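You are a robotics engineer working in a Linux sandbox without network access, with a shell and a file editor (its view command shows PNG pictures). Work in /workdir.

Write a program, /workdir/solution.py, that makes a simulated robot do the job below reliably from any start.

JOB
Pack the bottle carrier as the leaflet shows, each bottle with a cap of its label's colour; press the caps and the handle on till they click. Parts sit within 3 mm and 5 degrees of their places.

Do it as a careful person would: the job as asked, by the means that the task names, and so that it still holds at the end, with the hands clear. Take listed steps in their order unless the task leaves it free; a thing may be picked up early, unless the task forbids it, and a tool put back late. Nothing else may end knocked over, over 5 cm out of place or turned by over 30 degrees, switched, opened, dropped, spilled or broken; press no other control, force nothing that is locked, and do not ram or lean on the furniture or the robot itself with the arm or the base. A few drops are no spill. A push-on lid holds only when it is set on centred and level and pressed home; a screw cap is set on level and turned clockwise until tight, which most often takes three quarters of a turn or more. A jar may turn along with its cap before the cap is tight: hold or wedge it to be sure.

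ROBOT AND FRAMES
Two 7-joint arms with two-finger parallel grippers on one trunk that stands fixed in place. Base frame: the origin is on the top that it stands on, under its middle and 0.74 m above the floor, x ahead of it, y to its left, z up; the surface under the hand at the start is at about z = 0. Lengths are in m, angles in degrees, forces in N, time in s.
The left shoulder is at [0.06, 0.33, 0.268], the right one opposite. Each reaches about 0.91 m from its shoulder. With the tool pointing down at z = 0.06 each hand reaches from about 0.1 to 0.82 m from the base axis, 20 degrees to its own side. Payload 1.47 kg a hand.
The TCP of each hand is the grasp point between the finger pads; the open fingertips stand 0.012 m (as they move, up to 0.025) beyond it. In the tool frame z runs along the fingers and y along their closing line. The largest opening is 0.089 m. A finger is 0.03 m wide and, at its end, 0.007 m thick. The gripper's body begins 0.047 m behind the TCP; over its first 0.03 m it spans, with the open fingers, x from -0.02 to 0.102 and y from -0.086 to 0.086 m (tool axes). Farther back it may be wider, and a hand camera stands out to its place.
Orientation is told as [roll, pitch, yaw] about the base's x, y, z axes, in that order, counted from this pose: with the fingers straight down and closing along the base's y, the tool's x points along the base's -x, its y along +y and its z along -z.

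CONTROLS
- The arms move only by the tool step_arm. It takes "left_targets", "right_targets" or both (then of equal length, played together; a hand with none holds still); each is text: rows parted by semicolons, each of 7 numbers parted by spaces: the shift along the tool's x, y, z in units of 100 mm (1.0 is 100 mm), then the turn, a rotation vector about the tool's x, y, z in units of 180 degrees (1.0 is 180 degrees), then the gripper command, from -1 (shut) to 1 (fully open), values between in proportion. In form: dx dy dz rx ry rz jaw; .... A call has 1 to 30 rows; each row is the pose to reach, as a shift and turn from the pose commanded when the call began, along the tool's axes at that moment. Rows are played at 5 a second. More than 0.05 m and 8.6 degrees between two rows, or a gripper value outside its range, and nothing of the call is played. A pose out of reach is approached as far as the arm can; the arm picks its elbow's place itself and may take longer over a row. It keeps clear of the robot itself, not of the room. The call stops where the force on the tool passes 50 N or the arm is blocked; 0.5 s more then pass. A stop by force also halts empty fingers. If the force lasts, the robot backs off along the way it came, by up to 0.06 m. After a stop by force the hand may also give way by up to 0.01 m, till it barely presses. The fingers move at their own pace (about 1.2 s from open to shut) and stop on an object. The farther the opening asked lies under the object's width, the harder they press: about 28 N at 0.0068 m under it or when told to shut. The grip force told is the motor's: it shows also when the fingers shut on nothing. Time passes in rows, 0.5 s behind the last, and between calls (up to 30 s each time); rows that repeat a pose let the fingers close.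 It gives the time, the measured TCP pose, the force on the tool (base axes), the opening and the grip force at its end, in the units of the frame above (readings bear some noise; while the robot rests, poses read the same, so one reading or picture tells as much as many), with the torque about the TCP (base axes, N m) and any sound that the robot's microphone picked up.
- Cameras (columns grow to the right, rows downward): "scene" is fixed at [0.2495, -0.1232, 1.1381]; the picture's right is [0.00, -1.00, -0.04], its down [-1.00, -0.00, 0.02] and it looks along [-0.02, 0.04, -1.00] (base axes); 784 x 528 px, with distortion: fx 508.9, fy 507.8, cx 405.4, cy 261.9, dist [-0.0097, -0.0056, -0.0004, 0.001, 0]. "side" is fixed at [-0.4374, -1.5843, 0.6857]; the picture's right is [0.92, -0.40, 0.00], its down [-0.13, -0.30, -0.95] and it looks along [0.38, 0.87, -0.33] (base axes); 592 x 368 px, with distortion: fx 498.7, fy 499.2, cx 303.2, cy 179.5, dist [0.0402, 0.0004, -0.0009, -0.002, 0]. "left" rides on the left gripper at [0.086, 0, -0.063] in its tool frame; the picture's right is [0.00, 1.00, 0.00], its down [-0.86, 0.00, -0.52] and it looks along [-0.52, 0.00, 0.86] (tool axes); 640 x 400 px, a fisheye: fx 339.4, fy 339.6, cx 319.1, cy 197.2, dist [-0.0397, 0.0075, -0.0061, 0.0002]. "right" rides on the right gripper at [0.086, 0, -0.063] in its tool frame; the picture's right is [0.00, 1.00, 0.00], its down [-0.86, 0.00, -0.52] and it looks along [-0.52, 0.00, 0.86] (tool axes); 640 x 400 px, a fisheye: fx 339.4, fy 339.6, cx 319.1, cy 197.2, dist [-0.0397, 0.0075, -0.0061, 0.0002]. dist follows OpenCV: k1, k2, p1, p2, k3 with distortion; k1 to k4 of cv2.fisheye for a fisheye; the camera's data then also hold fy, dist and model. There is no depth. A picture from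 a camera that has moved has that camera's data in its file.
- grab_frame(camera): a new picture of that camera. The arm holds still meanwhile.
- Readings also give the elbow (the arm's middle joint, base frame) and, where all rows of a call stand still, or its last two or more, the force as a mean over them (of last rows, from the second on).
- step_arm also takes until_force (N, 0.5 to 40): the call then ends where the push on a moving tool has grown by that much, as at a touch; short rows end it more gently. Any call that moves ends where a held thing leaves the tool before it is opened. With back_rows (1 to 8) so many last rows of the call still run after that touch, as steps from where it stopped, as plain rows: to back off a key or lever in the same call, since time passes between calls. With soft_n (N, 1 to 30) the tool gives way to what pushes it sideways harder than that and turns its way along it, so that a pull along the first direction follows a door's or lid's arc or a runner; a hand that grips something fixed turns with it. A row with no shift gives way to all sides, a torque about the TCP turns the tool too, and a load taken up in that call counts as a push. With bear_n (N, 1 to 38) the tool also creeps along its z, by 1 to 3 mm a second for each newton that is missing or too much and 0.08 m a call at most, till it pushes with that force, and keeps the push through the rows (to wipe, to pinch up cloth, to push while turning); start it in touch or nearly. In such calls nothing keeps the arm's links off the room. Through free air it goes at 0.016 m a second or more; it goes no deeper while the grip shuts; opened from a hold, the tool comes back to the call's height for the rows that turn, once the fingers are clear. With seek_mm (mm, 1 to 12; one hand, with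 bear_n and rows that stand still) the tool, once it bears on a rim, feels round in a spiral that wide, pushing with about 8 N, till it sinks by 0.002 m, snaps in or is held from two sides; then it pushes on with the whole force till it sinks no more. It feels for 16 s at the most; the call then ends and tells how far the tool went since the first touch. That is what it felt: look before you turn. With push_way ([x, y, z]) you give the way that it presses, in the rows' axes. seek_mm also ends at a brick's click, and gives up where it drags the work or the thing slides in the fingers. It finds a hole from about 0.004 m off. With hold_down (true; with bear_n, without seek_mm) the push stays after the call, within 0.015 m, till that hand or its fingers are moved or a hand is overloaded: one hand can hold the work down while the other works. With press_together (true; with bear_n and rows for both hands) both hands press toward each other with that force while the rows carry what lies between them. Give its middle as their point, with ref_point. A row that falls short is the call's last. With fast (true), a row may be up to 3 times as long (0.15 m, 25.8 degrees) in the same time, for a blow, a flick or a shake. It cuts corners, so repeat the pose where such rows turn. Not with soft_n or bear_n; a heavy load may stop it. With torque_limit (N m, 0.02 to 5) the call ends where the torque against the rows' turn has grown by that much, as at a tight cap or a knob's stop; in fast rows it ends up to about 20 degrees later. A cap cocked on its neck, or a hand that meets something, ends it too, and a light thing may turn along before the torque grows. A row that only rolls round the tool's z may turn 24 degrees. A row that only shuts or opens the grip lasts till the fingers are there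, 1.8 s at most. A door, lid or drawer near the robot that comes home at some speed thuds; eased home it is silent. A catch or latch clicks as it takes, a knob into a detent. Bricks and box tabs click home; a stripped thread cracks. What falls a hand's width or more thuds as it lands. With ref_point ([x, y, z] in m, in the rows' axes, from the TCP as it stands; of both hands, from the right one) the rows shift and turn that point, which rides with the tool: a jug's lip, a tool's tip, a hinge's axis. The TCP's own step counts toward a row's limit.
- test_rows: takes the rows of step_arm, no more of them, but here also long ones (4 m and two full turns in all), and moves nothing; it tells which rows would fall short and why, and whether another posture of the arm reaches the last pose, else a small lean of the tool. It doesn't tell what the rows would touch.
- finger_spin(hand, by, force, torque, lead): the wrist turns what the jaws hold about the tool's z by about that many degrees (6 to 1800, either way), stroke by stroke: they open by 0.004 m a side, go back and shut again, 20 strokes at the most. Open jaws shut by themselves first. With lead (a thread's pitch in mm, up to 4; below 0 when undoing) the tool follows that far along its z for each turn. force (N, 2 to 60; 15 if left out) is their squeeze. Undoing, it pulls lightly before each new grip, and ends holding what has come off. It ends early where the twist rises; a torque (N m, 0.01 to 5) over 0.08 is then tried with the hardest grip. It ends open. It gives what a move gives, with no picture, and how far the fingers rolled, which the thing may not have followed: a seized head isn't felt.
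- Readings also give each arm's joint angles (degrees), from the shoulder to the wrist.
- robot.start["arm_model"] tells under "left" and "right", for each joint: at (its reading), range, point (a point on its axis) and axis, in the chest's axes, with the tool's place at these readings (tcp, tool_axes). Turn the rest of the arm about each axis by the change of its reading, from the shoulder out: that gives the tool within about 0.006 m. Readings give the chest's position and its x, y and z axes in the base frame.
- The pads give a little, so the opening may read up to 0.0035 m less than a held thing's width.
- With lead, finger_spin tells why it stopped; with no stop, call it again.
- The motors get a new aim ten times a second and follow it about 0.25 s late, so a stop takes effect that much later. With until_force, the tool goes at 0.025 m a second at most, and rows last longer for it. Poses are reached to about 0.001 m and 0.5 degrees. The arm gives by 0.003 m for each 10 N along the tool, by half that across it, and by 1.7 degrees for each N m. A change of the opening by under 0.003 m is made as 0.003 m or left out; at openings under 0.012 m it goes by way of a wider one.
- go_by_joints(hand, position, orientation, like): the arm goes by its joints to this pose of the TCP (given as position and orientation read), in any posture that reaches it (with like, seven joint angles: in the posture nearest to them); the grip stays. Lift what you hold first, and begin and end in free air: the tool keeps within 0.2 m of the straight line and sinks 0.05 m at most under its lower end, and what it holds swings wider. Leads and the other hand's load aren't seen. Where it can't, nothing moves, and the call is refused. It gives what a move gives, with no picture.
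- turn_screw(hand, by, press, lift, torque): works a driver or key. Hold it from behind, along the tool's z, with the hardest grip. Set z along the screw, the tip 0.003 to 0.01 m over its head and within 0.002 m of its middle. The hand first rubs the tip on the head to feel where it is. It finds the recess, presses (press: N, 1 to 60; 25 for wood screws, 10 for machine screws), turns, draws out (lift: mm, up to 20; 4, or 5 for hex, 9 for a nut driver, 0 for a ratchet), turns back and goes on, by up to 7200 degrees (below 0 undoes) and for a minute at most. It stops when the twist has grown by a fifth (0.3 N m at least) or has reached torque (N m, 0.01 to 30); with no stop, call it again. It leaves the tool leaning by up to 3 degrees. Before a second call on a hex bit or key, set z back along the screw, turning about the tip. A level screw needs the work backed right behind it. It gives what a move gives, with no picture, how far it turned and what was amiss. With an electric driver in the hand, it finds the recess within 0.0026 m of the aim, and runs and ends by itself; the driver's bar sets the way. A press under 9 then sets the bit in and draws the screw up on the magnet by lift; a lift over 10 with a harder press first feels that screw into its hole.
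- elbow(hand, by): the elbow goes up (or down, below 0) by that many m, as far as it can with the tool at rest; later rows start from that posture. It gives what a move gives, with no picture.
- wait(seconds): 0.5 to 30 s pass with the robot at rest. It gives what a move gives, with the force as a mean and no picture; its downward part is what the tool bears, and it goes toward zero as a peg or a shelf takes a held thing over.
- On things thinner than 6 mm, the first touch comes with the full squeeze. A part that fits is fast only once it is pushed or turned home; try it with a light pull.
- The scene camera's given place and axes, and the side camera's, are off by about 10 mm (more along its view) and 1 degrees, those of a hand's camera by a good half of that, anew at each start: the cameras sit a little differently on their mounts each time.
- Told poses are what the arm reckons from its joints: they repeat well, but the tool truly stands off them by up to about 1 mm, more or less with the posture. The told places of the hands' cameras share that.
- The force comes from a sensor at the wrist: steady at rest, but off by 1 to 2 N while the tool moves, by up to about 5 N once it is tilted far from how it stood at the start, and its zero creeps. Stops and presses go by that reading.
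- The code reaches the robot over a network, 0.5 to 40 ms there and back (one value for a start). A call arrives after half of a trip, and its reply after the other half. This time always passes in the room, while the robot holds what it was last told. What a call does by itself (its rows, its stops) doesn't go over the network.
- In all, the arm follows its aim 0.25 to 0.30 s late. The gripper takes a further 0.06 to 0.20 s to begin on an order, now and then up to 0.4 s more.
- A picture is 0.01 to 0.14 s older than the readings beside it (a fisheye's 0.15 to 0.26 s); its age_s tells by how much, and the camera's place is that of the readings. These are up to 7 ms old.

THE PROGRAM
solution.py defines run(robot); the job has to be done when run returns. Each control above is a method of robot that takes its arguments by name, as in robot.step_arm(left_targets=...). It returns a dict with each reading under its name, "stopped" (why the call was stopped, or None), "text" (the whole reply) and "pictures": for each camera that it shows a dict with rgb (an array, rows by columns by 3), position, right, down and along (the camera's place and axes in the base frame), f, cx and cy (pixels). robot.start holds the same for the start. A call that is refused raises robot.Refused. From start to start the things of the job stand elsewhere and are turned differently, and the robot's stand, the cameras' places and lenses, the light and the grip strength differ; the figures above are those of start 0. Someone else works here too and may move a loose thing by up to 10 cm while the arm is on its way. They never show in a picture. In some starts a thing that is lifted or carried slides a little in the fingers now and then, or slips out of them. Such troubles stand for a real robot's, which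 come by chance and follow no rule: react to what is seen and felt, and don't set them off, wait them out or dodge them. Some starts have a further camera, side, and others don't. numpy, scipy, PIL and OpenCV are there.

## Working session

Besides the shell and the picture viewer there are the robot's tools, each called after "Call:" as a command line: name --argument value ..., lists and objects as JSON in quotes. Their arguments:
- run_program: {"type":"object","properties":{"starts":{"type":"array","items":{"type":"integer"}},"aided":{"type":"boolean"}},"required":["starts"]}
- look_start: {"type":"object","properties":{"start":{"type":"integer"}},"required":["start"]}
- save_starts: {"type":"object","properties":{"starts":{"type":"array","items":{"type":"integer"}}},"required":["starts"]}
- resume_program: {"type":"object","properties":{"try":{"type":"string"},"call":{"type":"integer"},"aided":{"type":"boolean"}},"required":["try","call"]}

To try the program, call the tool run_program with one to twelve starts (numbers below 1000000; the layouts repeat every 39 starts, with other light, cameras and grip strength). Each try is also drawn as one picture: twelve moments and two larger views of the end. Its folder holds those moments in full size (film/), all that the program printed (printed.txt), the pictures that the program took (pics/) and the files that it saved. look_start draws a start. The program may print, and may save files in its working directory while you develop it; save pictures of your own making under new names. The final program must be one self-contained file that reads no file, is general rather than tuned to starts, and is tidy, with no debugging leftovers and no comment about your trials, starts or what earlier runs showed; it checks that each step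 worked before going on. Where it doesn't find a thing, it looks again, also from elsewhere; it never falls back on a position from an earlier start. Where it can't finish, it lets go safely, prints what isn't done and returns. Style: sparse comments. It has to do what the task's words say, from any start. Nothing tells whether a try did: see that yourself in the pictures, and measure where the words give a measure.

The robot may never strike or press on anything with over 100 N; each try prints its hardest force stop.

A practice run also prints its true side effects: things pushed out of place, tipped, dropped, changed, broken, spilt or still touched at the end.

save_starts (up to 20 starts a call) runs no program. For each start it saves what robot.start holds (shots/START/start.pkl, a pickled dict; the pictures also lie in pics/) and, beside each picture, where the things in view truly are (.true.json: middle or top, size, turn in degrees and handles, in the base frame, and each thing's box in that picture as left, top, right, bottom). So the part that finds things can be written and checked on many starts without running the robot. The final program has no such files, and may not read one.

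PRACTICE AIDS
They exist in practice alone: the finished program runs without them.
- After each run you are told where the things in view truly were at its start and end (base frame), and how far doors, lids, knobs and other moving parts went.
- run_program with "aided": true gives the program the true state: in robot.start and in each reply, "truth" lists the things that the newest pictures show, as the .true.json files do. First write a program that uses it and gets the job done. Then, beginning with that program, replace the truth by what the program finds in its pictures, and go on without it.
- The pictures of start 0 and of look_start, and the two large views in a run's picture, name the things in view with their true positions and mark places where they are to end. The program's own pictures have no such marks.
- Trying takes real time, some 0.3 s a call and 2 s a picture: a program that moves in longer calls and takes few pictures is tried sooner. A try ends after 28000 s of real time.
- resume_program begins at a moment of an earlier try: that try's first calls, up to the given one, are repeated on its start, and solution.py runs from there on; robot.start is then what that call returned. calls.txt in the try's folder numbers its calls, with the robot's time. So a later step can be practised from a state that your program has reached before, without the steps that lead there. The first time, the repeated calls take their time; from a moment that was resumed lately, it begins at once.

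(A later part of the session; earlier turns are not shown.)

Call:
run_program --starts '[6,7,8,9,10,11,12,14,15,16,17,18]'

```text
start 6: the program ran to its end; ended at 161 s after 138 calls; force stops 0; side effects: bc long is still touched; picture: runs/022_start6/film.png
truly, at the start (base frame, m): wooden bottle carrier middle [0.248, -0.024, 0.089], turned -89.0 degrees; long divider middle [0.413, -0.223, 0.038], turned -90.0 degrees; short divider middle [0.333, -0.222, 0.038], turned -90.0 degrees; short divider middle [0.373, -0.223, 0.038], turned -90.0 degrees; oil bottle middle [0.191, 0.201, 0.063], turned 179.0 degrees; oil bottle middle [0.564, 0.306, 0.063], turned -56.0 degrees; vinegar bottle middle [0.218, 0.402, 0.063], turned 101.0 degrees; vinegar bottle middle [0.417, 0.22, 0.063], turned 57.0 degrees; must bottle middle [0.339, 0.182, 0.063], turned -73.0 degrees; must bottle middle [0.03, 0.159, 0.063], turned 63.0 degrees; green bottle cap middle [0.467, -0.005, 0.014], turned -131.0 degrees; green bottle cap middle [0.251, -0.214, 0.014], turned -133.0 degrees; red bottle cap middle [0.273, -0.259, 0.014], turned 84.0 degrees; red bottle cap middle [0.355, 0.094, 0.014], turned -105.0 degrees; blue bottle cap middle [0.182, -0.163, 0.014], turned -179.0 degrees; blue bottle cap middle [0.49, -0.244, 0.014], turned 128.0 degrees
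truly, at the end (base frame, m): wooden bottle carrier middle [0.25, -0.024, 0.089], turned -90.0 degrees; long divider middle [0.248, -0.025, 0.086], turned -88.0 degrees; short divider middle [0.333, -0.223, 0.038], turned -91.0 degrees; short divider middle [0.373, -0.223, 0.038], turned -91.0 degrees; oil bottle middle [0.191, 0.201, 0.063], turned 179.0 degrees; oil bottle middle [0.564, 0.306, 0.063], turned -56.0 degrees; vinegar bottle middle [0.218, 0.402, 0.063], turned 101.0 degrees; vinegar bottle middle [0.417, 0.22, 0.063], turned 57.0 degrees; must bottle middle [0.339, 0.182, 0.063], turned -73.0 degrees; must bottle middle [0.03, 0.159, 0.063], turned 63.0 degrees; green bottle cap middle [0.467, -0.005, 0.014], turned -131.0 degrees; green bottle cap middle [0.251, -0.214, 0.014], turned -133.0 degrees; red bottle cap middle [0.273, -0.259, 0.014], turned 84.0 degrees; red bottle cap middle [0.355, 0.094, 0.014], turned -105.0 degrees; blue bottle cap middle [0.182, -0.163, 0.014], turned -179.0 degrees; blue bottle cap middle [0.49, -0.244, 0.014], turned 128.0 degrees
 t126 p21]    rim -1.0 at [-9.32 19.42 63.69] rot [-0.09  0.22  0.1 ] F [-0.6   0.01  0.4 ] M [ 0.01 -0.01  0.01]
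[97 t130 p21]    rim 1.0 at [ 9.1  19.69 62.95] rot [-0.09  0.12  0.1 ] F [-0.09  0.3   0.5 ] M [-0.03 -0.02 -0.01]
[102 t133 p21]    peck 6.0 at [-0.33 -0.59 64.46] rot [-0.18  2.19  0.06] F [-3.4   0.07  7.1 ] M [ 0.07 -0.15  0.01]
[105 t135 p21]    peck 6.0 at [-1.35 -0.81 64.  ] rot [-0.18  2.29  0.16] F [-1.29  0.63  5.5 ] M [ 0.05 -0.12  0.01]
[108 t138 p21]    peck 6.0 at [-0.62  0.41 64.16] rot [-0.09  2.19  0.21] F [-2.18  1.14  7.4 ] M [ 0.1  -0.14  0.05]
[111 t140 p21]    peck 6.0 at [-0.57 -1.39 64.1 ] rot [-0.09  2.29  0.21] F [-1.67  1.33  6.1 ] M [ 0.04 -0.14  0.03]
[114 t142 p21]    peck 6.0 at [-2.46 -0.89 63.7 ] rot [-0.18  2.29  0.16] F [-1.88  1.14  6.2 ] M [ 0.07 -0.12  0.03]
[117 t144 p21]    peck 6.0 at [-4.53 -0.24 63.46] rot [-0.18  2.19  0.16] F [-0.88  0.92  5.1 ] M [ 0.04 -0.15  0.05]
[122 t148 p21]    peck 6.0 at [-8.68  0.89 59.93] rot [-0.09  2.69  0.11] F [ 0.2 -0.1 -0.1] M [ 0.01  0.02 -0.  ]
[124 t149 p21]    peck 6.5 at [-6.05 -0.44 63.89] rot [-0.18  3.09  0.06] F [2.31 0.35 4.6 ] M [ 0.05  0.34 -0.03]
[127 t151 p21]    peck 6.5 at [-6.65 -0.13 62.99] rot [-0.09  3.09  0.01] F [0.82 0.78 3.6 ] M [ 0.03  0.29 -0.07]
[130 t154 p21]    peck 6.5 at [-6.53 -0.98 62.39] rot [-0.28  3.09  0.61] F [-0.  -0.2  3.2] M [-0.04  0.27  0.01]
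[133 t156 p21]    peck 6.5 at [-5.74 -1.1  61.8 ] rot [-0.1   2.99  0.51] F [0.61 0.49 2.2 ] M [ 0.01  0.16 -0.05]
[136 t158 p21]    peck 6.5 at [-4.03 -0.73 61.61] rot [-0.19  2.89  0.56] F [ 0.5  -0.01  1.3 ] M [ 0.02  0.05 -0.  ]
Traceback (most recent call last):
  File "solution.py", line 1722, in run
    try: _run(robot)
         ~~~~^^^^^^^
  File "solution.py", line 1637, in run
    Job(robot).work()
    ~~~~~~~~~~~~~~~^^
  File "solution.py", line 1624, in work
    self.pack(step, attempt)
    ~~~~~~~~~^^^^^^^^^^^^^^^
  File "solution.py", line 1705, in pack
    dump(self, 0); say('pack', str(step)); return _pack(self, step, *a)
                                                  ~~~~~^^^^^^^^^^^^^^^^
  File "solution.py", line 1609, in pack
    self.slot_in(arm, seat) if kind in HALF else self.push_in(arm, seat, 13 if attempt else 5)
    ~~~~~~~~~~~~^^^^^^^^^^^
  File "solution.py", line 1551, in slot_in
    self.note("down", wide, arm, seat, 0 * EX, free)  # dev
                                               ^^^^
NameError: name 'free' is not defined
[138 t161 p21] end cpu 12

start 7: the program ran to its end; ended at 118 s after 94 calls; force stops 0; side effects: bc long is still touched; picture: runs/022_start7/film.png
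truly, at the start (base frame, m): wooden bottle carrier middle [0.32, 0.093, 0.089], turned -95.0 degrees; long divider middle [0.465, -0.107, 0.038], turned -103.0 degrees; short divider middle [0.387, -0.09, 0.038], turned -103.0 degrees; short divider middle [0.426, -0.099, 0.038], turned -103.0 degrees; oil bottle middle [0.083, 0.151, 0.063], turned -172.0 degrees; oil bottle middle [0.204, 0.393, 0.063], turned -99.0 degrees; vinegar bottle middle [0.353, 0.286, 0.063], turned 168.0 degrees; vinegar bottle middle [0.45, 0.283, 0.063], turned 178.0 degrees; must bottle middle [0.282, 0.331, 0.063], turned -179.0 degrees; must bottle middle [0.146, 0.463, 0.063], turned 153.0 degrees; green bottle cap middle [0.214, 0.012, 0.014], turned 146.0 degrees; green bottle cap middle [0.426, 0.0, 0.014], turned 36.0 degrees; red bottle cap middle [0.184, 0.149, 0.014], turned 149.0 degrees; red bottle cap middle [0.222, 0.221, 0.014], turned 23.0 degrees; blue bottle cap middle [0.374, -0.268, 0.014], turned 73.0 degrees; blue bottle cap middle [0.217, -0.149, 0.014], turned 89.0 degrees
truly, at the end (base frame, m): wooden bottle carrier middle [0.319, 0.093, 0.089], turned -95.0 degrees; long divider middle [0.319, 0.093, 0.07], turned -95.0 degrees; short divider middle [0.386, -0.09, 0.038], turned -102.0 degrees; short divider middle [0.425, -0.099, 0.038], turned -102.0 degrees; oil bottle middle [0.083, 0.151, 0.063], turned -172.0 degrees; oil bottle middle [0.204, 0.393, 0.063], turned -99.0 degrees; vinegar bottle middle [0.353, 0.286, 0.063], turned 168.0 degrees; vinegar bottle middle [0.45, 0.283, 0.063], turned 178.0 degrees; must bottle middle [0.282, 0.331, 0.063], turned -179.0 degrees; must bottle middle [0.146, 0.463, 0.063], turned 153.0 degrees;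 green bottle cap middle [0.214, 0.012, 0.014], turned 146.0 degrees; green bottle cap middle [0.426, 0.0, 0.014], turned 36.0 degrees; red bottle cap middle [0.184, 0.149, 0.014], turned 149.0 degrees; red bottle cap middle [0.222, 0.221, 0.014], turned 23.0 degrees; blue bottle cap middle [0.374, -0.268, 0.014], turned 73.0 degrees; blue bottle cap middle [0.217, -0.149, 0.014], turned 89.0 degrees
d would fall short: row 25, 26, 27 (row 25: the arm would meet the robot's body; short by 0.0 m and 19.0 degrees; another posture of the arm r
[34 t36 p9]    test_rows left hand would fall short: row 25 (row 25: the arm would meet the robot's body; short by 0.0 m and 19.0 degrees; another posture of the arm reaches t
[38 t42 p10] see left +bbot(145,468)
[38 t42 p10] calibrate left [-3.72 -3.37  4.35 -0.07 -0.16  0.06] [319.17  93.35   0.     0.     0.    84.81]
[55 t67 p14] calibrate right [-1.72  1.12  0.09 -0.75  0.33 -0.36] [319.06  92.76   0.     0.     0.    84.75]
[59 t72 p15] prepare None lea(525,40) car(319,93) rac(425,-98) rbot(450,284) rbot(354,287) gcap(426,0) han(468,401) bbot(282,333) bcap(373,-268) gbot(80,152) gbot(202,397) gcap(212,12) rcap(183,151) rcap(225,220) bcap(217,-148) bbot(145,468)
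[59 t72 p15] pack long divider
[63 t75 p16] go_over ===== long divider right lon(464,-107) [ 0.48 31.71  0.07 45.67 30.  ]
[67 t85 p17] measure long divider [-1.01 -0.31  0.21  0.03 -0.    0.04]
[70 t89 p17] grip 0 0.0048 26.5
[79 t101 p19] measure carrier [ 0.4  -0.22 -0.13 -0.02  0.01 -0.06]
[79 t101 p19] go_to_seat [ 0.52 60.03  0.16 24.76 29.9 ]
[82 t106 p19]    rim -1.0 at [-9.06 20.45 64.15] rot [-0.02  0.01 -0.13] F [-0.1  -0.01  1.  ] M [0.   0.09 0.01]
[85 t109 p19]    rim 1.0 at [ 9.97 19.81 64.33] rot [-0.1  -0.19 -0.08] F [0.1  0.01 0.7 ] M [-0.01 -0.02 -0.01]
[90 t113 p19]    peck 6.0 at [-1.25  0.04 59.64] rot [ 0.16  2.89 -0.04] F [ 0.31 -0.07  0.2 ] M [ 0.02  0.03 -0.01]
[92 t115 p19]    peck 6.5 at [ 0.05  0.11 60.47] rot [ 0.07  2.79 -0.09] F [-0.14 -0.62  0.2 ] M [ 0.   -0.01  0.05]
Traceback (most recent call last):
  File "solution.py", line 1722, in run
    try: _run(robot)
         ~~~~^^^^^^^
  File "solution.py", line 1637, in run
    Job(robot).work()
    ~~~~~~~~~~~~~~~^^
  File "solution.py", line 1624, in work
    self.pack(step, attempt)
    ~~~~~~~~~^^^^^^^^^^^^^^^
  File "solution.py", line 1705, in pack
    dump(self, 0); say('pack', str(step)); return _pack(self, step, *a)
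                                                  ~~~~~^^^^^^^^^^^^^^^^
  File "solution.py", line 1609, in pack
    self.slot_in(arm, seat) if kind in HALF else self.push_in(arm, seat, 13 if attempt else 5)
    ~~~~~~~~~~~~^^^^^^^^^^^
  File "solution.py", line 1551, in slot_in
    self.note("down", wide, arm, seat, 0 * EX, free)  # dev
                                               ^^^^
NameError: name 'free' is not defined
[94 t118 p19] end cpu 12

start 8: the program ran to its end; ended at 130 s after 95 calls; force stops 0; side effects: bc long is still touched; picture: runs/022_start8/film.png
truly, at the start (base frame, m): wooden bottle carrier middle [0.301, 0.067, 0.089], turned -93.0 degrees; long divider middle [0.369, -0.18, 0.038], turned -84.0 degrees; short divider middle [0.289, -0.187, 0.038], turned -84.0 degrees; short divider middle [0.329, -0.184, 0.038], turned -84.0 degrees; oil bottle middle [0.44, 0.072, 0.063], turned -154.0 degrees; oil bottle middle [0.288, 0.448, 0.063], turned -138.0 degrees; vinegar bottle middle [0.179, 0.263, 0.063], turned -118.0 degrees; vinegar bottle middle [0.226, 0.339, 0.063], turned -112.0 degrees; must bottle middle [0.317, 0.273, 0.063], turned 117.0 degrees; must bottle middle [0.157, 0.041, 0.063], turned 148.0 degrees; green bottle cap middle [0.415, -0.058, 0.014], turned -2.0 degrees; green bottle cap middle [0.247, -0.092, 0.014], turned -17.0 degrees; red bottle cap middle [0.347, -0.303, 0.014], turned 176.0 degrees; red bottle cap middle [0.08, 0.027, 0.014], turned -180.0 degrees; blue bottle cap middle [0.11, -0.2, 0.014], turned -9.0 degrees; blue bottle cap middle [0.461, -0.035, 0.014], turned 97.0 degrees
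truly, at the end (base frame, m): wooden bottle carrier middle [0.301, 0.069, 0.089], turned -93.0 degrees; long divider middle [0.301, 0.068, 0.07], turned -93.0 degrees; short divider middle [0.289, -0.187, 0.038], turned -85.0 degrees; short divider middle [0.329, -0.184, 0.038], turned -85.0 degrees; oil bottle middle [0.44, 0.072, 0.063], turned -154.0 degrees; oil bottle middle [0.288, 0.448, 0.063], turned -138.0 degrees; vinegar bottle middle [0.179, 0.263, 0.063], turned -118.0 degrees; vinegar bottle middle [0.226, 0.339, 0.063], turned -112.0 degrees; must bottle middle [0.317, 0.273, 0.063], turned 117.0 degrees; must bottle middle [0.157, 0.041, 0.063], turned 148.0 degrees; green bottle cap middle [0.415, -0.058, 0.014], turned -2.0 degrees; green bottle cap middle [0.247, -0.092, 0.014], turned -17.0 degrees; red bottle cap middle [0.347, -0.303, 0.014], turned 176.0 degrees; red bottle cap middle [0.08, 0.027, 0.014], turned -180.0 degrees; blue bottle cap middle [0.11, -0.2, 0.014], turned -9.0 degrees; blue bottle cap middle [0.461, -0.035, 0.014], turned 97.0 degrees
 short by 0.0 m and 25.0 degrees; another posture of the arm r
[34 t39 p9]    test_rows left hand would fall short: row 25 (row 25: the arm would meet the robot's body; short by 0.0 m and 25.0 degrees; another posture of the arm reaches t
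[38 t45 p10] see left ~gbot(287,462)11
[38 t45 p10] calibrate left [-5.43 -1.82 -1.35  0.66 -0.05  0.23] [300.81  67.5    0.     0.     0.    87.21]
[43 t60 p11] see right ~bcap(113,-200)9
[55 t73 p14] calibrate right [-3.82  2.93 -8.93 -0.16  0.11  0.34] [300.73  67.     0.     0.     0.    87.4 ]
[59 t79 p15] see right ~han(435,328)31
[59 t79 p15] prepare None lea(510,-12) car(301,66) rac(329,-184) gbot(439,72) gbot(287,462) bbot(315,272) gcap(419,-60) bcap(465,-36) han(435,328) gcap(248,-93) rcap(352,-308) rbot(176,263) rbot(222,340) bbot(156,38) rcap(81,24) bcap(113,-202)
[59 t79 p15] pack long divider
[63 t83 p16] go_over ===== long divider right lon(368,-181) [ 0.35 30.68  0.07 65.23 30.  ]
[67 t93 p17] measure long divider [ 1.06 -0.48  0.03 -0.    0.    0.16]
[70 t97 p17] grip 0 0.0048 26.9
[79 t112 p19] measure carrier [-0.77 -0.37  0.86  0.06 -0.   -0.08]
[79 t112 p19] go_to_seat [ 0.49 60.62  0.16 27.15 30.2 ]
[82 t117 p19]    rim -1.0 at [-8.65 19.16 63.27] rot [-0.11  0.1   0.01] F [-0.1  0.1  0.6] M [-0.03 -0.   -0.01]
[85 t120 p19]    rim 1.0 at [ 9.86 19.61 63.8 ] rot [-0.11  0.    0.01] F [0.2  0.01 0.4 ] M [-0.01 -0.05 -0.01]
[91 t125 p19]    peck 6.0 at [-0.7   0.12 60.16] rot [ 0.07  2.64 -0.09] F [-0.1  0.1 -0.1] M [ 0.   -0.04 -0.01]
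[93 t127 p19]    peck 6.5 at [ 0.47 -0.09 60.02] rot [ 0.15  2.64 -0.04] F [ 0.51 -0.18 -0.1 ] M [ 0.01 -0.02  0.02]
Traceback (most recent call last):
  File "solution.py", line 1722, in run
    try: _run(robot)
         ~~~~^^^^^^^
  File "solution.py", line 1637, in run
    Job(robot).work()
    ~~~~~~~~~~~~~~~^^
  File "solution.py", line 1624, in work
    self.pack(step, attempt)
    ~~~~~~~~~^^^^^^^^^^^^^^^
  File "solution.py", line 1705, in pack
    dump(self, 0); say('pack', str(step)); return _pack(self, step, *a)
                                                  ~~~~~^^^^^^^^^^^^^^^^
  File "solution.py", line 1609, in pack
    self.slot_in(arm, seat) if kind in HALF else self.push_in(arm, seat, 13 if attempt else 5)
    ~~~~~~~~~~~~^^^^^^^^^^^
  File "solution.py", line 1551, in slot_in
    self.note("down", wide, arm, seat, 0 * EX, free)  # dev
                                               ^^^^
NameError: name 'free' is not defined
[95 t130 p19] end cpu 11

start 9: the program ran to its end; ended at 136 s after 99 calls; force stops 0; side effects: bc long is still touched; picture: runs/022_start9/film.png
truly, at the start (base frame, m): wooden bottle carrier middle [0.167, 0.04, 0.089], turned -174.0 degrees; long divider middle [0.371, -0.225, 0.038], turned -94.0 degrees; short divider middle [0.291, -0.219, 0.038], turned -94.0 degrees; short divider middle [0.331, -0.222, 0.038], turned -94.0 degrees; oil bottle middle [0.21, 0.29, 0.063], turned -90.0 degrees; oil bottle middle [0.228, 0.423, 0.063], turned -180.0 degrees; vinegar bottle middle [0.457, 0.294, 0.063], turned -130.0 degrees; vinegar bottle middle [0.232, -0.075, 0.063], turned 44.0 degrees; must bottle middle [0.309, -0.04, 0.063], turned -147.0 degrees; must bottle middle [0.178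, 0.164, 0.063], turned -72.0 degrees; green bottle cap middle [0.223, -0.281, 0.014], turned 9.0 degrees; green bottle cap middle [0.34, -0.102, 0.014], turned -6.0 degrees; red bottle cap middle [0.173, -0.324, 0.014], turned -179.0 degrees; red bottle cap middle [0.161, -0.138, 0.014], turned 82.0 degrees; blue bottle cap middle [0.416, -0.017, 0.014], turned -160.0 degrees; blue bottle cap middle [0.359, -0.352, 0.014], turned 142.0 degrees
truly, at the end (base frame, m): wooden bottle carrier middle [0.167, 0.04, 0.089], turned -174.0 degrees; long divider middle [0.167, 0.039, 0.07], turned -174.0 degrees; short divider middle [0.291, -0.219, 0.038], turned -94.0 degrees; short divider middle [0.331, -0.222, 0.038], turned -94.0 degrees; oil bottle middle [0.21, 0.29, 0.063], turned -90.0 degrees; oil bottle middle [0.228, 0.423, 0.063], turned -180.0 degrees; vinegar bottle middle [0.457, 0.294, 0.063], turned -130.0 degrees; vinegar bottle middle [0.232, -0.075, 0.063], turned 44.0 degrees; must bottle middle [0.309, -0.04, 0.063], turned -147.0 degrees; must bottle middle [0.178, 0.164, 0.063], turned -72.0 degrees; green bottle cap middle [0.223, -0.281, 0.014], turned 9.0 degrees; green bottle cap middle [0.34, -0.102, 0.014], turned -6.0 degrees; red bottle cap middle [0.173, -0.324, 0.014], turned -179.0 degrees; red bottle cap middle [0.161, -0.138, 0.014], turned 82.0 degrees; blue bottle cap middle [0.416, -0.017, 0.014], turned -160.0 degrees; blue bottle cap middle [0.359, -0.352, 0.014], turned 142.0 degrees
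rt: row 25, 26, 27 (row 25: the arm would meet the robot's body; short by 0.0 m and 48.0 degrees; another posture of the arm r
[38 t50 p9]    elbow left 0.13896566382248915 [0.0038, 0.4181, 0.5471]
[40 t51 p10] calibrate left [ 1.2   1.58  7.3  -0.01 -0.26 -0.13] [166.66  40.4    0.     0.     0.     5.89]
[57 t77 p14] calibrate right [-1.96  1.93  4.4   0.31 -0.15 -0.31] [166.64  40.18   0.     0.     0.     6.01]
[61 t84 p15] prepare None lea(469,43) rac(330,-223) rbot(458,294) bbot(307,-41) gcap(231,466) gcap(340,-103) bcap(416,-17) bcap(359,-356) han(361,136) car(165,40) gbot(212,292) gbot(230,427) rbot(235,-77) bbot(176,164) rcap(174,-325) rcap(162,-139)
[61 t84 p15] pack long divider
[64 t88 p15]    elbow right 0.019899757397905615 [-0.06, -0.3411, 0.54]
[66 t89 p16] go_over ===== long divider right lon(371,-225) [ 0.34 23.58  0.07 62.04 30.  ]
[70 t99 p17] measure long divider [-0.55 -0.86  0.17  0.01 -0.    0.07]
[73 t103 p17] grip 0 0.0048 26.5
[77 t110 p17]    elbow right 0.18277038500907739 [-0.0081, -0.3889, 0.5521]
[83 t119 p19] measure carrier [-0.28 -0.16 -0.51  0.08 -0.01  0.15]
[83 t119 p19] go_to_seat [  0.4   69.69   0.16 -63.87  30.1 ]
[86 t123 p19]    rim -1.0 at [-8.65 20.45 64.59] rot [-0.01 -0.01 -0.11] F [ 0.16 -0.42  1.1 ] M [-0.01  0.11  0.05]
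[89 t127 p19]    rim 1.0 at [ 9.14 20.26 64.43] rot [-0.01 -0.01  0.09] F [0.22 0.18 0.7 ] M [0.01 0.06 0.02]
[95 t131 p19]    peck 6.0 at [-1.49 -0.55 59.96] rot [-0.19  2.61  0.1 ] F [0.15 0.49 0.  ] M [ 0.04 -0.01  0.03]
[97 t133 p19]    peck 6.5 at [ 0.08  0.22 60.36] rot [-0.09  2.61 -0.36] F [-0.1   0.01  0.2 ] M [ 0.    0.01 -0.03]
Traceback (most recent call last):
  File "solution.py", line 1722, in run
    try: _run(robot)
         ~~~~^^^^^^^
  File "solution.py", line 1637, in run
    Job(robot).work()
    ~~~~~~~~~~~~~~~^^
  File "solution.py", line 1624, in work
    self.pack(step, attempt)
    ~~~~~~~~~^^^^^^^^^^^^^^^
  File "solution.py", line 1705, in pack
    dump(self, 0); say('pack', str(step)); return _pack(self, step, *a)
                                                  ~~~~~^^^^^^^^^^^^^^^^
  File "solution.py", line 1609, in pack
    self.slot_in(arm, seat) if kind in HALF else self.push_in(arm, seat, 13 if attempt else 5)
    ~~~~~~~~~~~~^^^^^^^^^^^
  File "solution.py", line 1551, in slot_in
    self.note("down", wide, arm, seat, 0 * EX, free)  # dev
                                               ^^^^
NameError: name 'free' is not defined
[99 t136 p19] end cpu 12

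start 10: the program ran to its end; ended at 46 s after 31 calls; force stops 0; side effects: none; picture: runs/022_start10/film.png
truly, at the start (base frame, m): wooden bottle carrier middle [0.575, -0.057, 0.089], turned -75.0 degrees; long divider middle [0.756, 0.134, 0.038], turned -25.0 degrees; short divider middle [0.723, 0.061, 0.038], turned -25.0 degrees; short divider middle [0.74, 0.098, 0.038], turned -25.0 degrees; oil bottle middle [0.334, -0.205, 0.063], turned -29.0 degrees; oil bottle middle [0.27, 0.171, 0.063], turned -80.0 degrees; vinegar bottle middle [0.136, -0.01, 0.063], turned 97.0 degrees; vinegar bottle middle [0.528, -0.205, 0.063], turned -7.0 degrees; must bottle middle [0.453, 0.152, 0.063], turned 166.0 degrees; must bottle middle [0.432, 0.081, 0.063], turned 140.0 degrees; green bottle cap middle [0.842, 0.209, 0.014], turned 139.0 degrees; green bottle cap middle [0.415, 0.002, 0.014], turned 128.0 degrees; red bottle cap middle [0.699, 0.004, 0.014], turned 140.0 degrees; red bottle cap middle [0.792, -0.17, 0.014], turned -43.0 degrees; blue bottle cap middle [0.721, -0.059, 0.014], turned 112.0 degrees; blue bottle cap middle [0.73, -0.151, 0.014], turned 29.0 degrees
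truly, at the end (base frame, m): wooden bottle carrier middle [0.575, -0.057, 0.089], turned -75.0 degrees; long divider middle [0.756, 0.134, 0.038], turned -25.0 degrees; short divider middle [0.723, 0.061, 0.038], turned -25.0 degrees; short divider middle [0.74, 0.098, 0.038], turned -25.0 degrees; oil bottle middle [0.334, -0.205, 0.063], turned -29.0 degrees; oil bottle middle [0.27, 0.171, 0.063], turned -80.0 degrees; vinegar bottle middle [0.136, -0.01, 0.063], turned 97.0 degrees; vinegar bottle middle [0.528, -0.205, 0.063], turned -7.0 degrees; must bottle middle [0.453, 0.152, 0.063], turned 166.0 degrees; must bottle middle [0.432, 0.081, 0.063], turned 140.0 degrees; green bottle cap middle [0.842, 0.209, 0.014], turned 139.0 degrees; green bottle cap middle [0.415, 0.002, 0.014], turned 128.0 degrees; red bottle cap middle [0.699, 0.004, 0.014], turned 140.0 degrees; red bottle cap middle [0.792, -0.17, 0.014], turned -43.0 degrees; blue bottle cap middle [0.721, -0.059, 0.014], turned 112.0 degrees; blue bottle cap middle [0.73, -0.151, 0.014], turned 29.0 degrees
[4 t2 p2] see left +lea(555,231) +car(577,-57) +rac(741,99) +rbot(531,-207) +bbot(433,81) +bbot(454,152) +gcap(846,211) +gcap(415,2) +rcap(701,5) +bcap(731,-151)
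[8 t8 p4] see right +gbot(334,-204) +rcap(794,-167) +bcap(722,-56)
[9 t8 p5] see None +gbot(284,175) +rbot(150,-8) +han(129,133)
[13 t23 p5]    elbow right 0.020791128799851455 [-0.001, -0.3301, 0.5588]
[18 t29 p7] see left ~gbot(267,175)16
[22 t33 p8] see left ~rbot(127,-8)23
[30 t41 p10] calibrate left [-2.4  -1.27 -1.68 -0.17 -0.15 -0.27] [575.31 -56.66   0.     0.     0.   105.14]
Traceback (most recent call last):
  File "solution.py", line 1722, in run
    try: _run(robot)
         ~~~~^^^^^^^
  File "solution.py", line 1637, in run
    Job(robot).work()
    ~~~~~~~~~~~~~~~^^
  File "solution.py", line 1620, in work
    self.prepare()
    ~~~~~~~~~~~~^^
  File "solution.py", line 1710, in prepare
    if STATE is None: return _prepare(self)
                             ~~~~~~~~^^^^^^
  File "solution.py", line 1667, in g
    r = f(*a, **k); m = show(r, *a)
  File "solution.py", line 1271, in prepare
    self.view(thing.T[:3, 3], 0.42)
    ~~~~~~~~~^^^^^^^^^^^^^^^^^^^^^^
  File "solution.py", line 1214, in view
    self.make_room_for(arm)
    ~~~~~~~~~~~~~~~~~~^^^^^
  File "solution.py", line 1204, in make_room_for
    self.park(other)
    ~~~~~~~~~^^^^^^^
  File "solution.py", line 1197, in park
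    arm.travel(T, room)
    ~~~~~~~~~~^^^^^^^^^
  File "solution.py", line 1027, in travel
    self.play(path)
    ~~~~~~~~~^^^^^^
  File "solution.py", line 940, in play
    raise Trouble(f"the {self.hand} arm stopped: {stopped}")
<run_path>.Trouble: the left arm stopped: stopped in row 13 (left hand): the arm was blocked (forearm on something outside); the commanded pose is now the measured one
[31 t46 p10] end cpu 8

start 11: the program ran to its end; ended at 139 s after 96 calls; force stops 0; side effects: bc long is still touched; picture: runs/022_start11/film.png
truly, at the start (base frame, m): wooden bottle carrier middle [0.295, 0.15, 0.089], turned -90.0 degrees; long divider middle [0.451, -0.106, 0.038], turned -93.0 degrees; short divider middle [0.371, -0.102, 0.038], turned -93.0 degrees; short divider middle [0.411, -0.104, 0.038], turned -93.0 degrees; oil bottle middle [0.394, 0.109, 0.063], turned 112.0 degrees; oil bottle middle [0.16, 0.415, 0.063], turned 48.0 degrees; vinegar bottle middle [0.278, 0.283, 0.063], turned 7.0 degrees; vinegar bottle middle [0.395, 0.217, 0.063], turned 173.0 degrees; must bottle middle [0.235, 0.352, 0.063], turned -33.0 degrees; must bottle middle [0.277, 0.478, 0.063], turned -167.0 degrees; green bottle cap middle [0.144, -0.166, 0.014], turned 175.0 degrees; green bottle cap middle [0.192, 0.126, 0.014], turned 133.0 degrees; red bottle cap middle [0.21, -0.099, 0.014], turned 175.0 degrees; red bottle cap middle [0.087, -0.024, 0.014], turned -56.0 degrees; blue bottle cap middle [0.335, -0.028, 0.014], turned 62.0 degrees; blue bottle cap middle [0.363, -0.223, 0.014], turned -20.0 degrees
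truly, at the end (base frame, m): wooden bottle carrier middle [0.295, 0.149, 0.089], turned -90.0 degrees; long divider middle [0.295, 0.149, 0.07], turned -90.0 degrees; short divider middle [0.37, -0.101, 0.038], turned -93.0 degrees; short divider middle [0.41, -0.103, 0.038], turned -93.0 degrees; oil bottle middle [0.394, 0.109, 0.063], turned 112.0 degrees; oil bottle middle [0.16, 0.415, 0.063], turned 48.0 degrees; vinegar bottle middle [0.278, 0.283, 0.063], turned 7.0 degrees; vinegar bottle middle [0.395, 0.217, 0.063], turned 173.0 degrees; must bottle middle [0.235, 0.352, 0.063], turned -33.0 degrees; must bottle middle [0.277, 0.478, 0.063], turned -167.0 degrees; green bottle cap middle [0.144, -0.166, 0.014], turned 175.0 degrees; green bottle cap middle [0.192, 0.126, 0.014], turned 133.0 degrees; red bottle cap middle [0.21, -0.099, 0.014], turned 175.0 degrees; red bottle cap middle [0.087, -0.024, 0.014], turned -56.0 degrees; blue bottle cap middle [0.335, -0.028, 0.014], turned 62.0 degrees; blue bottle cap middle [0.363, -0.223, 0.014], turned -20.0 degrees
rees; another posture of the arm rea
[23 t34 p7] see left -rcap(239,-91) ~gbot(161,420)17 ~rbot(279,287)22 ~bbot(279,485)19 ~bbot(237,356)20 ~gcap(195,128)23
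[27 t39 p8] see left +rcap(85,-21)
[31 t42 p9] see left ~gcap(140,-167)34
[34 t47 p9]    elbow left 0.0404984136064126 [-0.0771, 0.3569, 0.531]
[36 t48 p10] calibrate left [ 1.01 -0.48 -1.7   0.42 -0.15  0.23] [294.06 150.44   0.     0.     0.    89.91]
[54 t75 p14] calibrate right [-3.26  5.17 -6.2   0.34  0.55 -0.42] [294.84 149.79   0.     0.     0.    89.93]
[60 t91 p15] see left +rcap(209,-99) -rcap(266,328)
[60 t91 p15] prepare None lea(488,239) car(294,151) rac(410,-104) gbot(392,109) rbot(393,219) bcap(334,-27) han(404,494) bcap(366,-227) gbot(158,416) rbot(279,283) bbot(279,479) bbot(237,351) gcap(191,123) gcap(141,-173) rcap(84,-27) rcap(209,-99)
[60 t91 p15] pack long divider
[64 t94 p16] go_over ===== long divider left lon(450,-107) [  0.61 -50.38   0.07 -42.9   30.  ]
[68 t104 p17] measure long divider [-0.9   0.26 -0.1   0.    0.   -0.35]
[71 t108 p17] grip 0 0.0048 26.0
[80 t122 p19] measure carrier [ 0.44  0.26  0.12 -0.03 -0.02  0.01]
[80 t122 p19] go_to_seat [  0.32 -42.16   0.16 -48.1   29.9 ]
[83 t127 p19]    rim -1.0 at [-8.56 19.14 63.79] rot [-0.15  0.12  0.15] F [-0.2 -0.3  0.8] M [0.04 0.09 0.02]
[86 t130 p19]    rim 1.0 at [ 9.77 19.46 63.72] rot [-0.15 -0.08  0.15] F [ 0.2 -0.1  0.4] M [ 0.01 -0.03 -0.  ]
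[92 t135 p19]    peck 6.0 at [-0.85  0.4  60.02] rot [0.02 2.79 0.25] F [-0.   0.2  0.2] M [-0.02  0.01 -0.01]
[94 t136 p19]    peck 6.5 at [ 0.12 -0.74 60.77] rot [0.02 2.89 0.15] F [-0.1  0.1  0.1] M [-0.01 -0.01 -0.06]
Traceback (most recent call last):
  File "solution.py", line 1722, in run
    try: _run(robot)
         ~~~~^^^^^^^
  File "solution.py", line 1637, in run
    Job(robot).work()
    ~~~~~~~~~~~~~~~^^
  File "solution.py", line 1624, in work
    self.pack(step, attempt)
    ~~~~~~~~~^^^^^^^^^^^^^^^
  File "solution.py", line 1705, in pack
    dump(self, 0); say('pack', str(step)); return _pack(self, step, *a)
                                                  ~~~~~^^^^^^^^^^^^^^^^
  File "solution.py", line 1609, in pack
    self.slot_in(arm, seat) if kind in HALF else self.push_in(arm, seat, 13 if attempt else 5)
    ~~~~~~~~~~~~^^^^^^^^^^^
  File "solution.py", line 1551, in slot_in
    self.note("down", wide, arm, seat, 0 * EX, free)  # dev
                                               ^^^^
NameError: name 'free' is not defined
[96 t139 p19] end cpu 13

start 12: the program ran to its end; ended at 10 s after 10 calls; force stops 0; side effects: none; picture: runs/022_start12/film.png
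truly, at the start (base frame, m): wooden bottle carrier middle [0.207, 0.293, 0.089], turned -110.0 degrees; long divider middle [0.359, 0.013, 0.038], turned -65.0 degrees; short divider middle [0.287, -0.021, 0.038], turned -65.0 degrees; short divider middle [0.323, -0.004, 0.038], turned -65.0 degrees; oil bottle middle [0.3, 0.461, 0.063], turned -178.0 degrees; oil bottle middle [0.218, 0.73, 0.063], turned -29.0 degrees; vinegar bottle middle [0.242, 0.563, 0.063], turned 174.0 degrees; vinegar bottle middle [0.093, 0.452, 0.063], turned -31.0 degrees; must bottle middle [0.13, 0.575, 0.063], turned -150.0 degrees; must bottle middle [0.37, 0.242, 0.063], turned 132.0 degrees; green bottle cap middle [0.415, 0.157, 0.014], turned 59.0 degrees; green bottle cap middle [0.071, 0.065, 0.014], turned -48.0 degrees; red bottle cap middle [0.148, 0.139, 0.014], turned 147.0 degrees; red bottle cap middle [0.301, 0.12, 0.014], turned -157.0 degrees; blue bottle cap middle [0.434, -0.132, 0.014], turned -144.0 degrees; blue bottle cap middle [0.43, 0.02, 0.014], turned -55.0 degrees
truly, at the end (base frame, m): wooden bottle carrier middle [0.207, 0.293, 0.089], turned -110.0 degrees; long divider middle [0.359, 0.013, 0.038], turned -65.0 degrees; short divider middle [0.287, -0.021, 0.038], turned -65.0 degrees; short divider middle [0.323, -0.004, 0.038], turned -65.0 degrees; oil bottle middle [0.3, 0.461, 0.063], turned -178.0 degrees; oil bottle middle [0.218, 0.73, 0.063], turned -29.0 degrees; vinegar bottle middle [0.242, 0.563, 0.063], turned 174.0 degrees; vinegar bottle middle [0.093, 0.452, 0.063], turned -31.0 degrees; must bottle middle [0.13, 0.575, 0.063], turned -150.0 degrees; must bottle middle [0.37, 0.242, 0.063], turned 132.0 degrees; green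 bottle cap middle [0.415, 0.157, 0.014], turned 59.0 degrees; green bottle cap middle [0.071, 0.065, 0.014], turned -48.0 degrees; red bottle cap middle [0.148, 0.139, 0.014], turned 147.0 degrees; red bottle cap middle [0.301, 0.12, 0.014], turned -157.0 degrees; blue bottle cap middle [0.434, -0.132, 0.014], turned -144.0 degrees; blue bottle cap middle [0.43, 0.02, 0.014], turned -55.0 degrees
[4 t2 p2] see left +lea(454,999) +car(206,290) +gbot(300,459) +gbot(217,729) +rbot(92,450) +rbot(240,561) +bbot(129,573)
[8 t8 p4] see right +rac(325,-6) +bbot(370,243) +gcap(416,157) +rcap(303,119) +bcap(431,19) +bcap(435,-133) +han(420,402)
[9 t8 p5] see None +gcap(74,60) +rcap(155,134)
[10 t8 p6] calibrate left [-2.33  0.84 -2.02 -0.12  0.33  0.25] [205.82 290.06  -0.     0.     0.    70.1 ]
[10 t8 p6] calibrate right [ 0.94  2.66 -4.04 -0.15  0.24  0.09] [205.82 290.06  -0.     0.     0.    70.1 ]
[10 t8 p6] prepare None lea(454,999) car(206,290) gbot(300,464) gbot(217,729) rbot(92,450) rbot(240,561) bbot(129,573) rac(325,-6) bbot(370,243) gcap(416,157) rcap(303,119) bcap(431,19) bcap(435,-133) han(420,402) gcap(74,60) rcap(155,134)
[10 t8 p6] pack long divider
long divider: no hand can take the long divider
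[10 t8 p6] pack long divider
long divider: no hand can take the long divider
[10 t8 p6] pack long divider
long divider: no hand can take the long divider
[10 t8 p6] pack long divider
long divider: no hand can take the long divider
[10 t8 p6] pack long divider
long divider: no hand can take the long divider
[10 t8 p6] end cpu 8

start 14: the program ran to its end; ended at 127 s after 96 calls; force stops 0; side effects: bc long is still touched; picture: runs/022_start14/film.png
truly, at the start (base frame, m): wooden bottle carrier middle [0.272, -0.105, 0.089], turned -118.0 degrees; long divider middle [0.465, -0.41, 0.038], turned -113.0 degrees; short divider middle [0.392, -0.379, 0.038], turned -113.0 degrees; short divider middle [0.428, -0.394, 0.038], turned -113.0 degrees; oil bottle middle [0.354, 0.061, 0.063], turned -37.0 degrees; oil bottle middle [0.44, 0.238, 0.063], turned -15.0 degrees; vinegar bottle middle [0.345, 0.312, 0.063], turned 44.0 degrees; vinegar bottle middle [0.428, 0.163, 0.063], turned 173.0 degrees; must bottle middle [0.459, -0.073, 0.063], turned 171.0 degrees; must bottle middle [0.308, 0.139, 0.063], turned -35.0 degrees; green bottle cap middle [0.187, -0.334, 0.014], turned 22.0 degrees; green bottle cap middle [0.295, -0.491, 0.014], turned 77.0 degrees; red bottle cap middle [0.428, -0.205, 0.014], turned -96.0 degrees; red bottle cap middle [0.196, -0.251, 0.014], turned 36.0 degrees; blue bottle cap middle [0.142, -0.228, 0.014], turned -174.0 degrees; blue bottle cap middle [0.268, -0.33, 0.014], turned 136.0 degrees
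truly, at the end (base frame, m): wooden bottle carrier middle [0.315, -0.185, 0.089], turned -117.0 degrees; long divider middle [0.315, -0.185, 0.07], turned -117.0 degrees; short divider middle [0.391, -0.378, 0.038], turned -113.0 degrees; short divider middle [0.428, -0.394, 0.038], turned -113.0 degrees; oil bottle middle [0.354, 0.061, 0.063], turned -37.0 degrees; oil bottle middle [0.44, 0.238, 0.063], turned -15.0 degrees; vinegar bottle middle [0.345, 0.312, 0.063], turned 44.0 degrees; vinegar bottle middle [0.428, 0.163, 0.063], turned 173.0 degrees; must bottle middle [0.459, -0.073, 0.063], turned 171.0 degrees; must bottle middle [0.308, 0.139, 0.063], turned -35.0 degrees; green bottle cap middle [0.187, -0.334, 0.014], turned 22.0 degrees; green bottle cap middle [0.295, -0.491, 0.014], turned 77.0 degrees; red bottle cap middle [0.428, -0.205, 0.014], turned -96.0 degrees; red bottle cap middle [0.196, -0.251, 0.014], turned 36.0 degrees; blue bottle cap middle [0.142, -0.228, 0.014], turned -174.0 degrees; blue bottle cap middle [0.268, -0.33, 0.014], turned 136.0 degrees
 25, 26, 27 (row 25: joint 7 at its end (1 is at the shoulder); short by 0.001 m and 65.0 degrees; another posture of t
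[33 t40 p9]    test_rows left hand would fall short: row 25, 26, 27, 28, 29, 30 (row 25: the arm would meet the robot's body; short by 0.0 m and 71.0 degrees; another posture 
[37 t47 p10] calibrate left [ 7.78 -3.46 14.7  -0.22  0.25 -0.06] [ 314.08 -184.87    0.      0.      0.     62.45]
[41 t54 p11] see left ~rbot(345,312)27
[58 t76 p15] calibrate right [ 1.96  3.49 16.72 -0.18  0.25 -0.51] [ 313.99 -185.17    0.      0.      0.     62.75]
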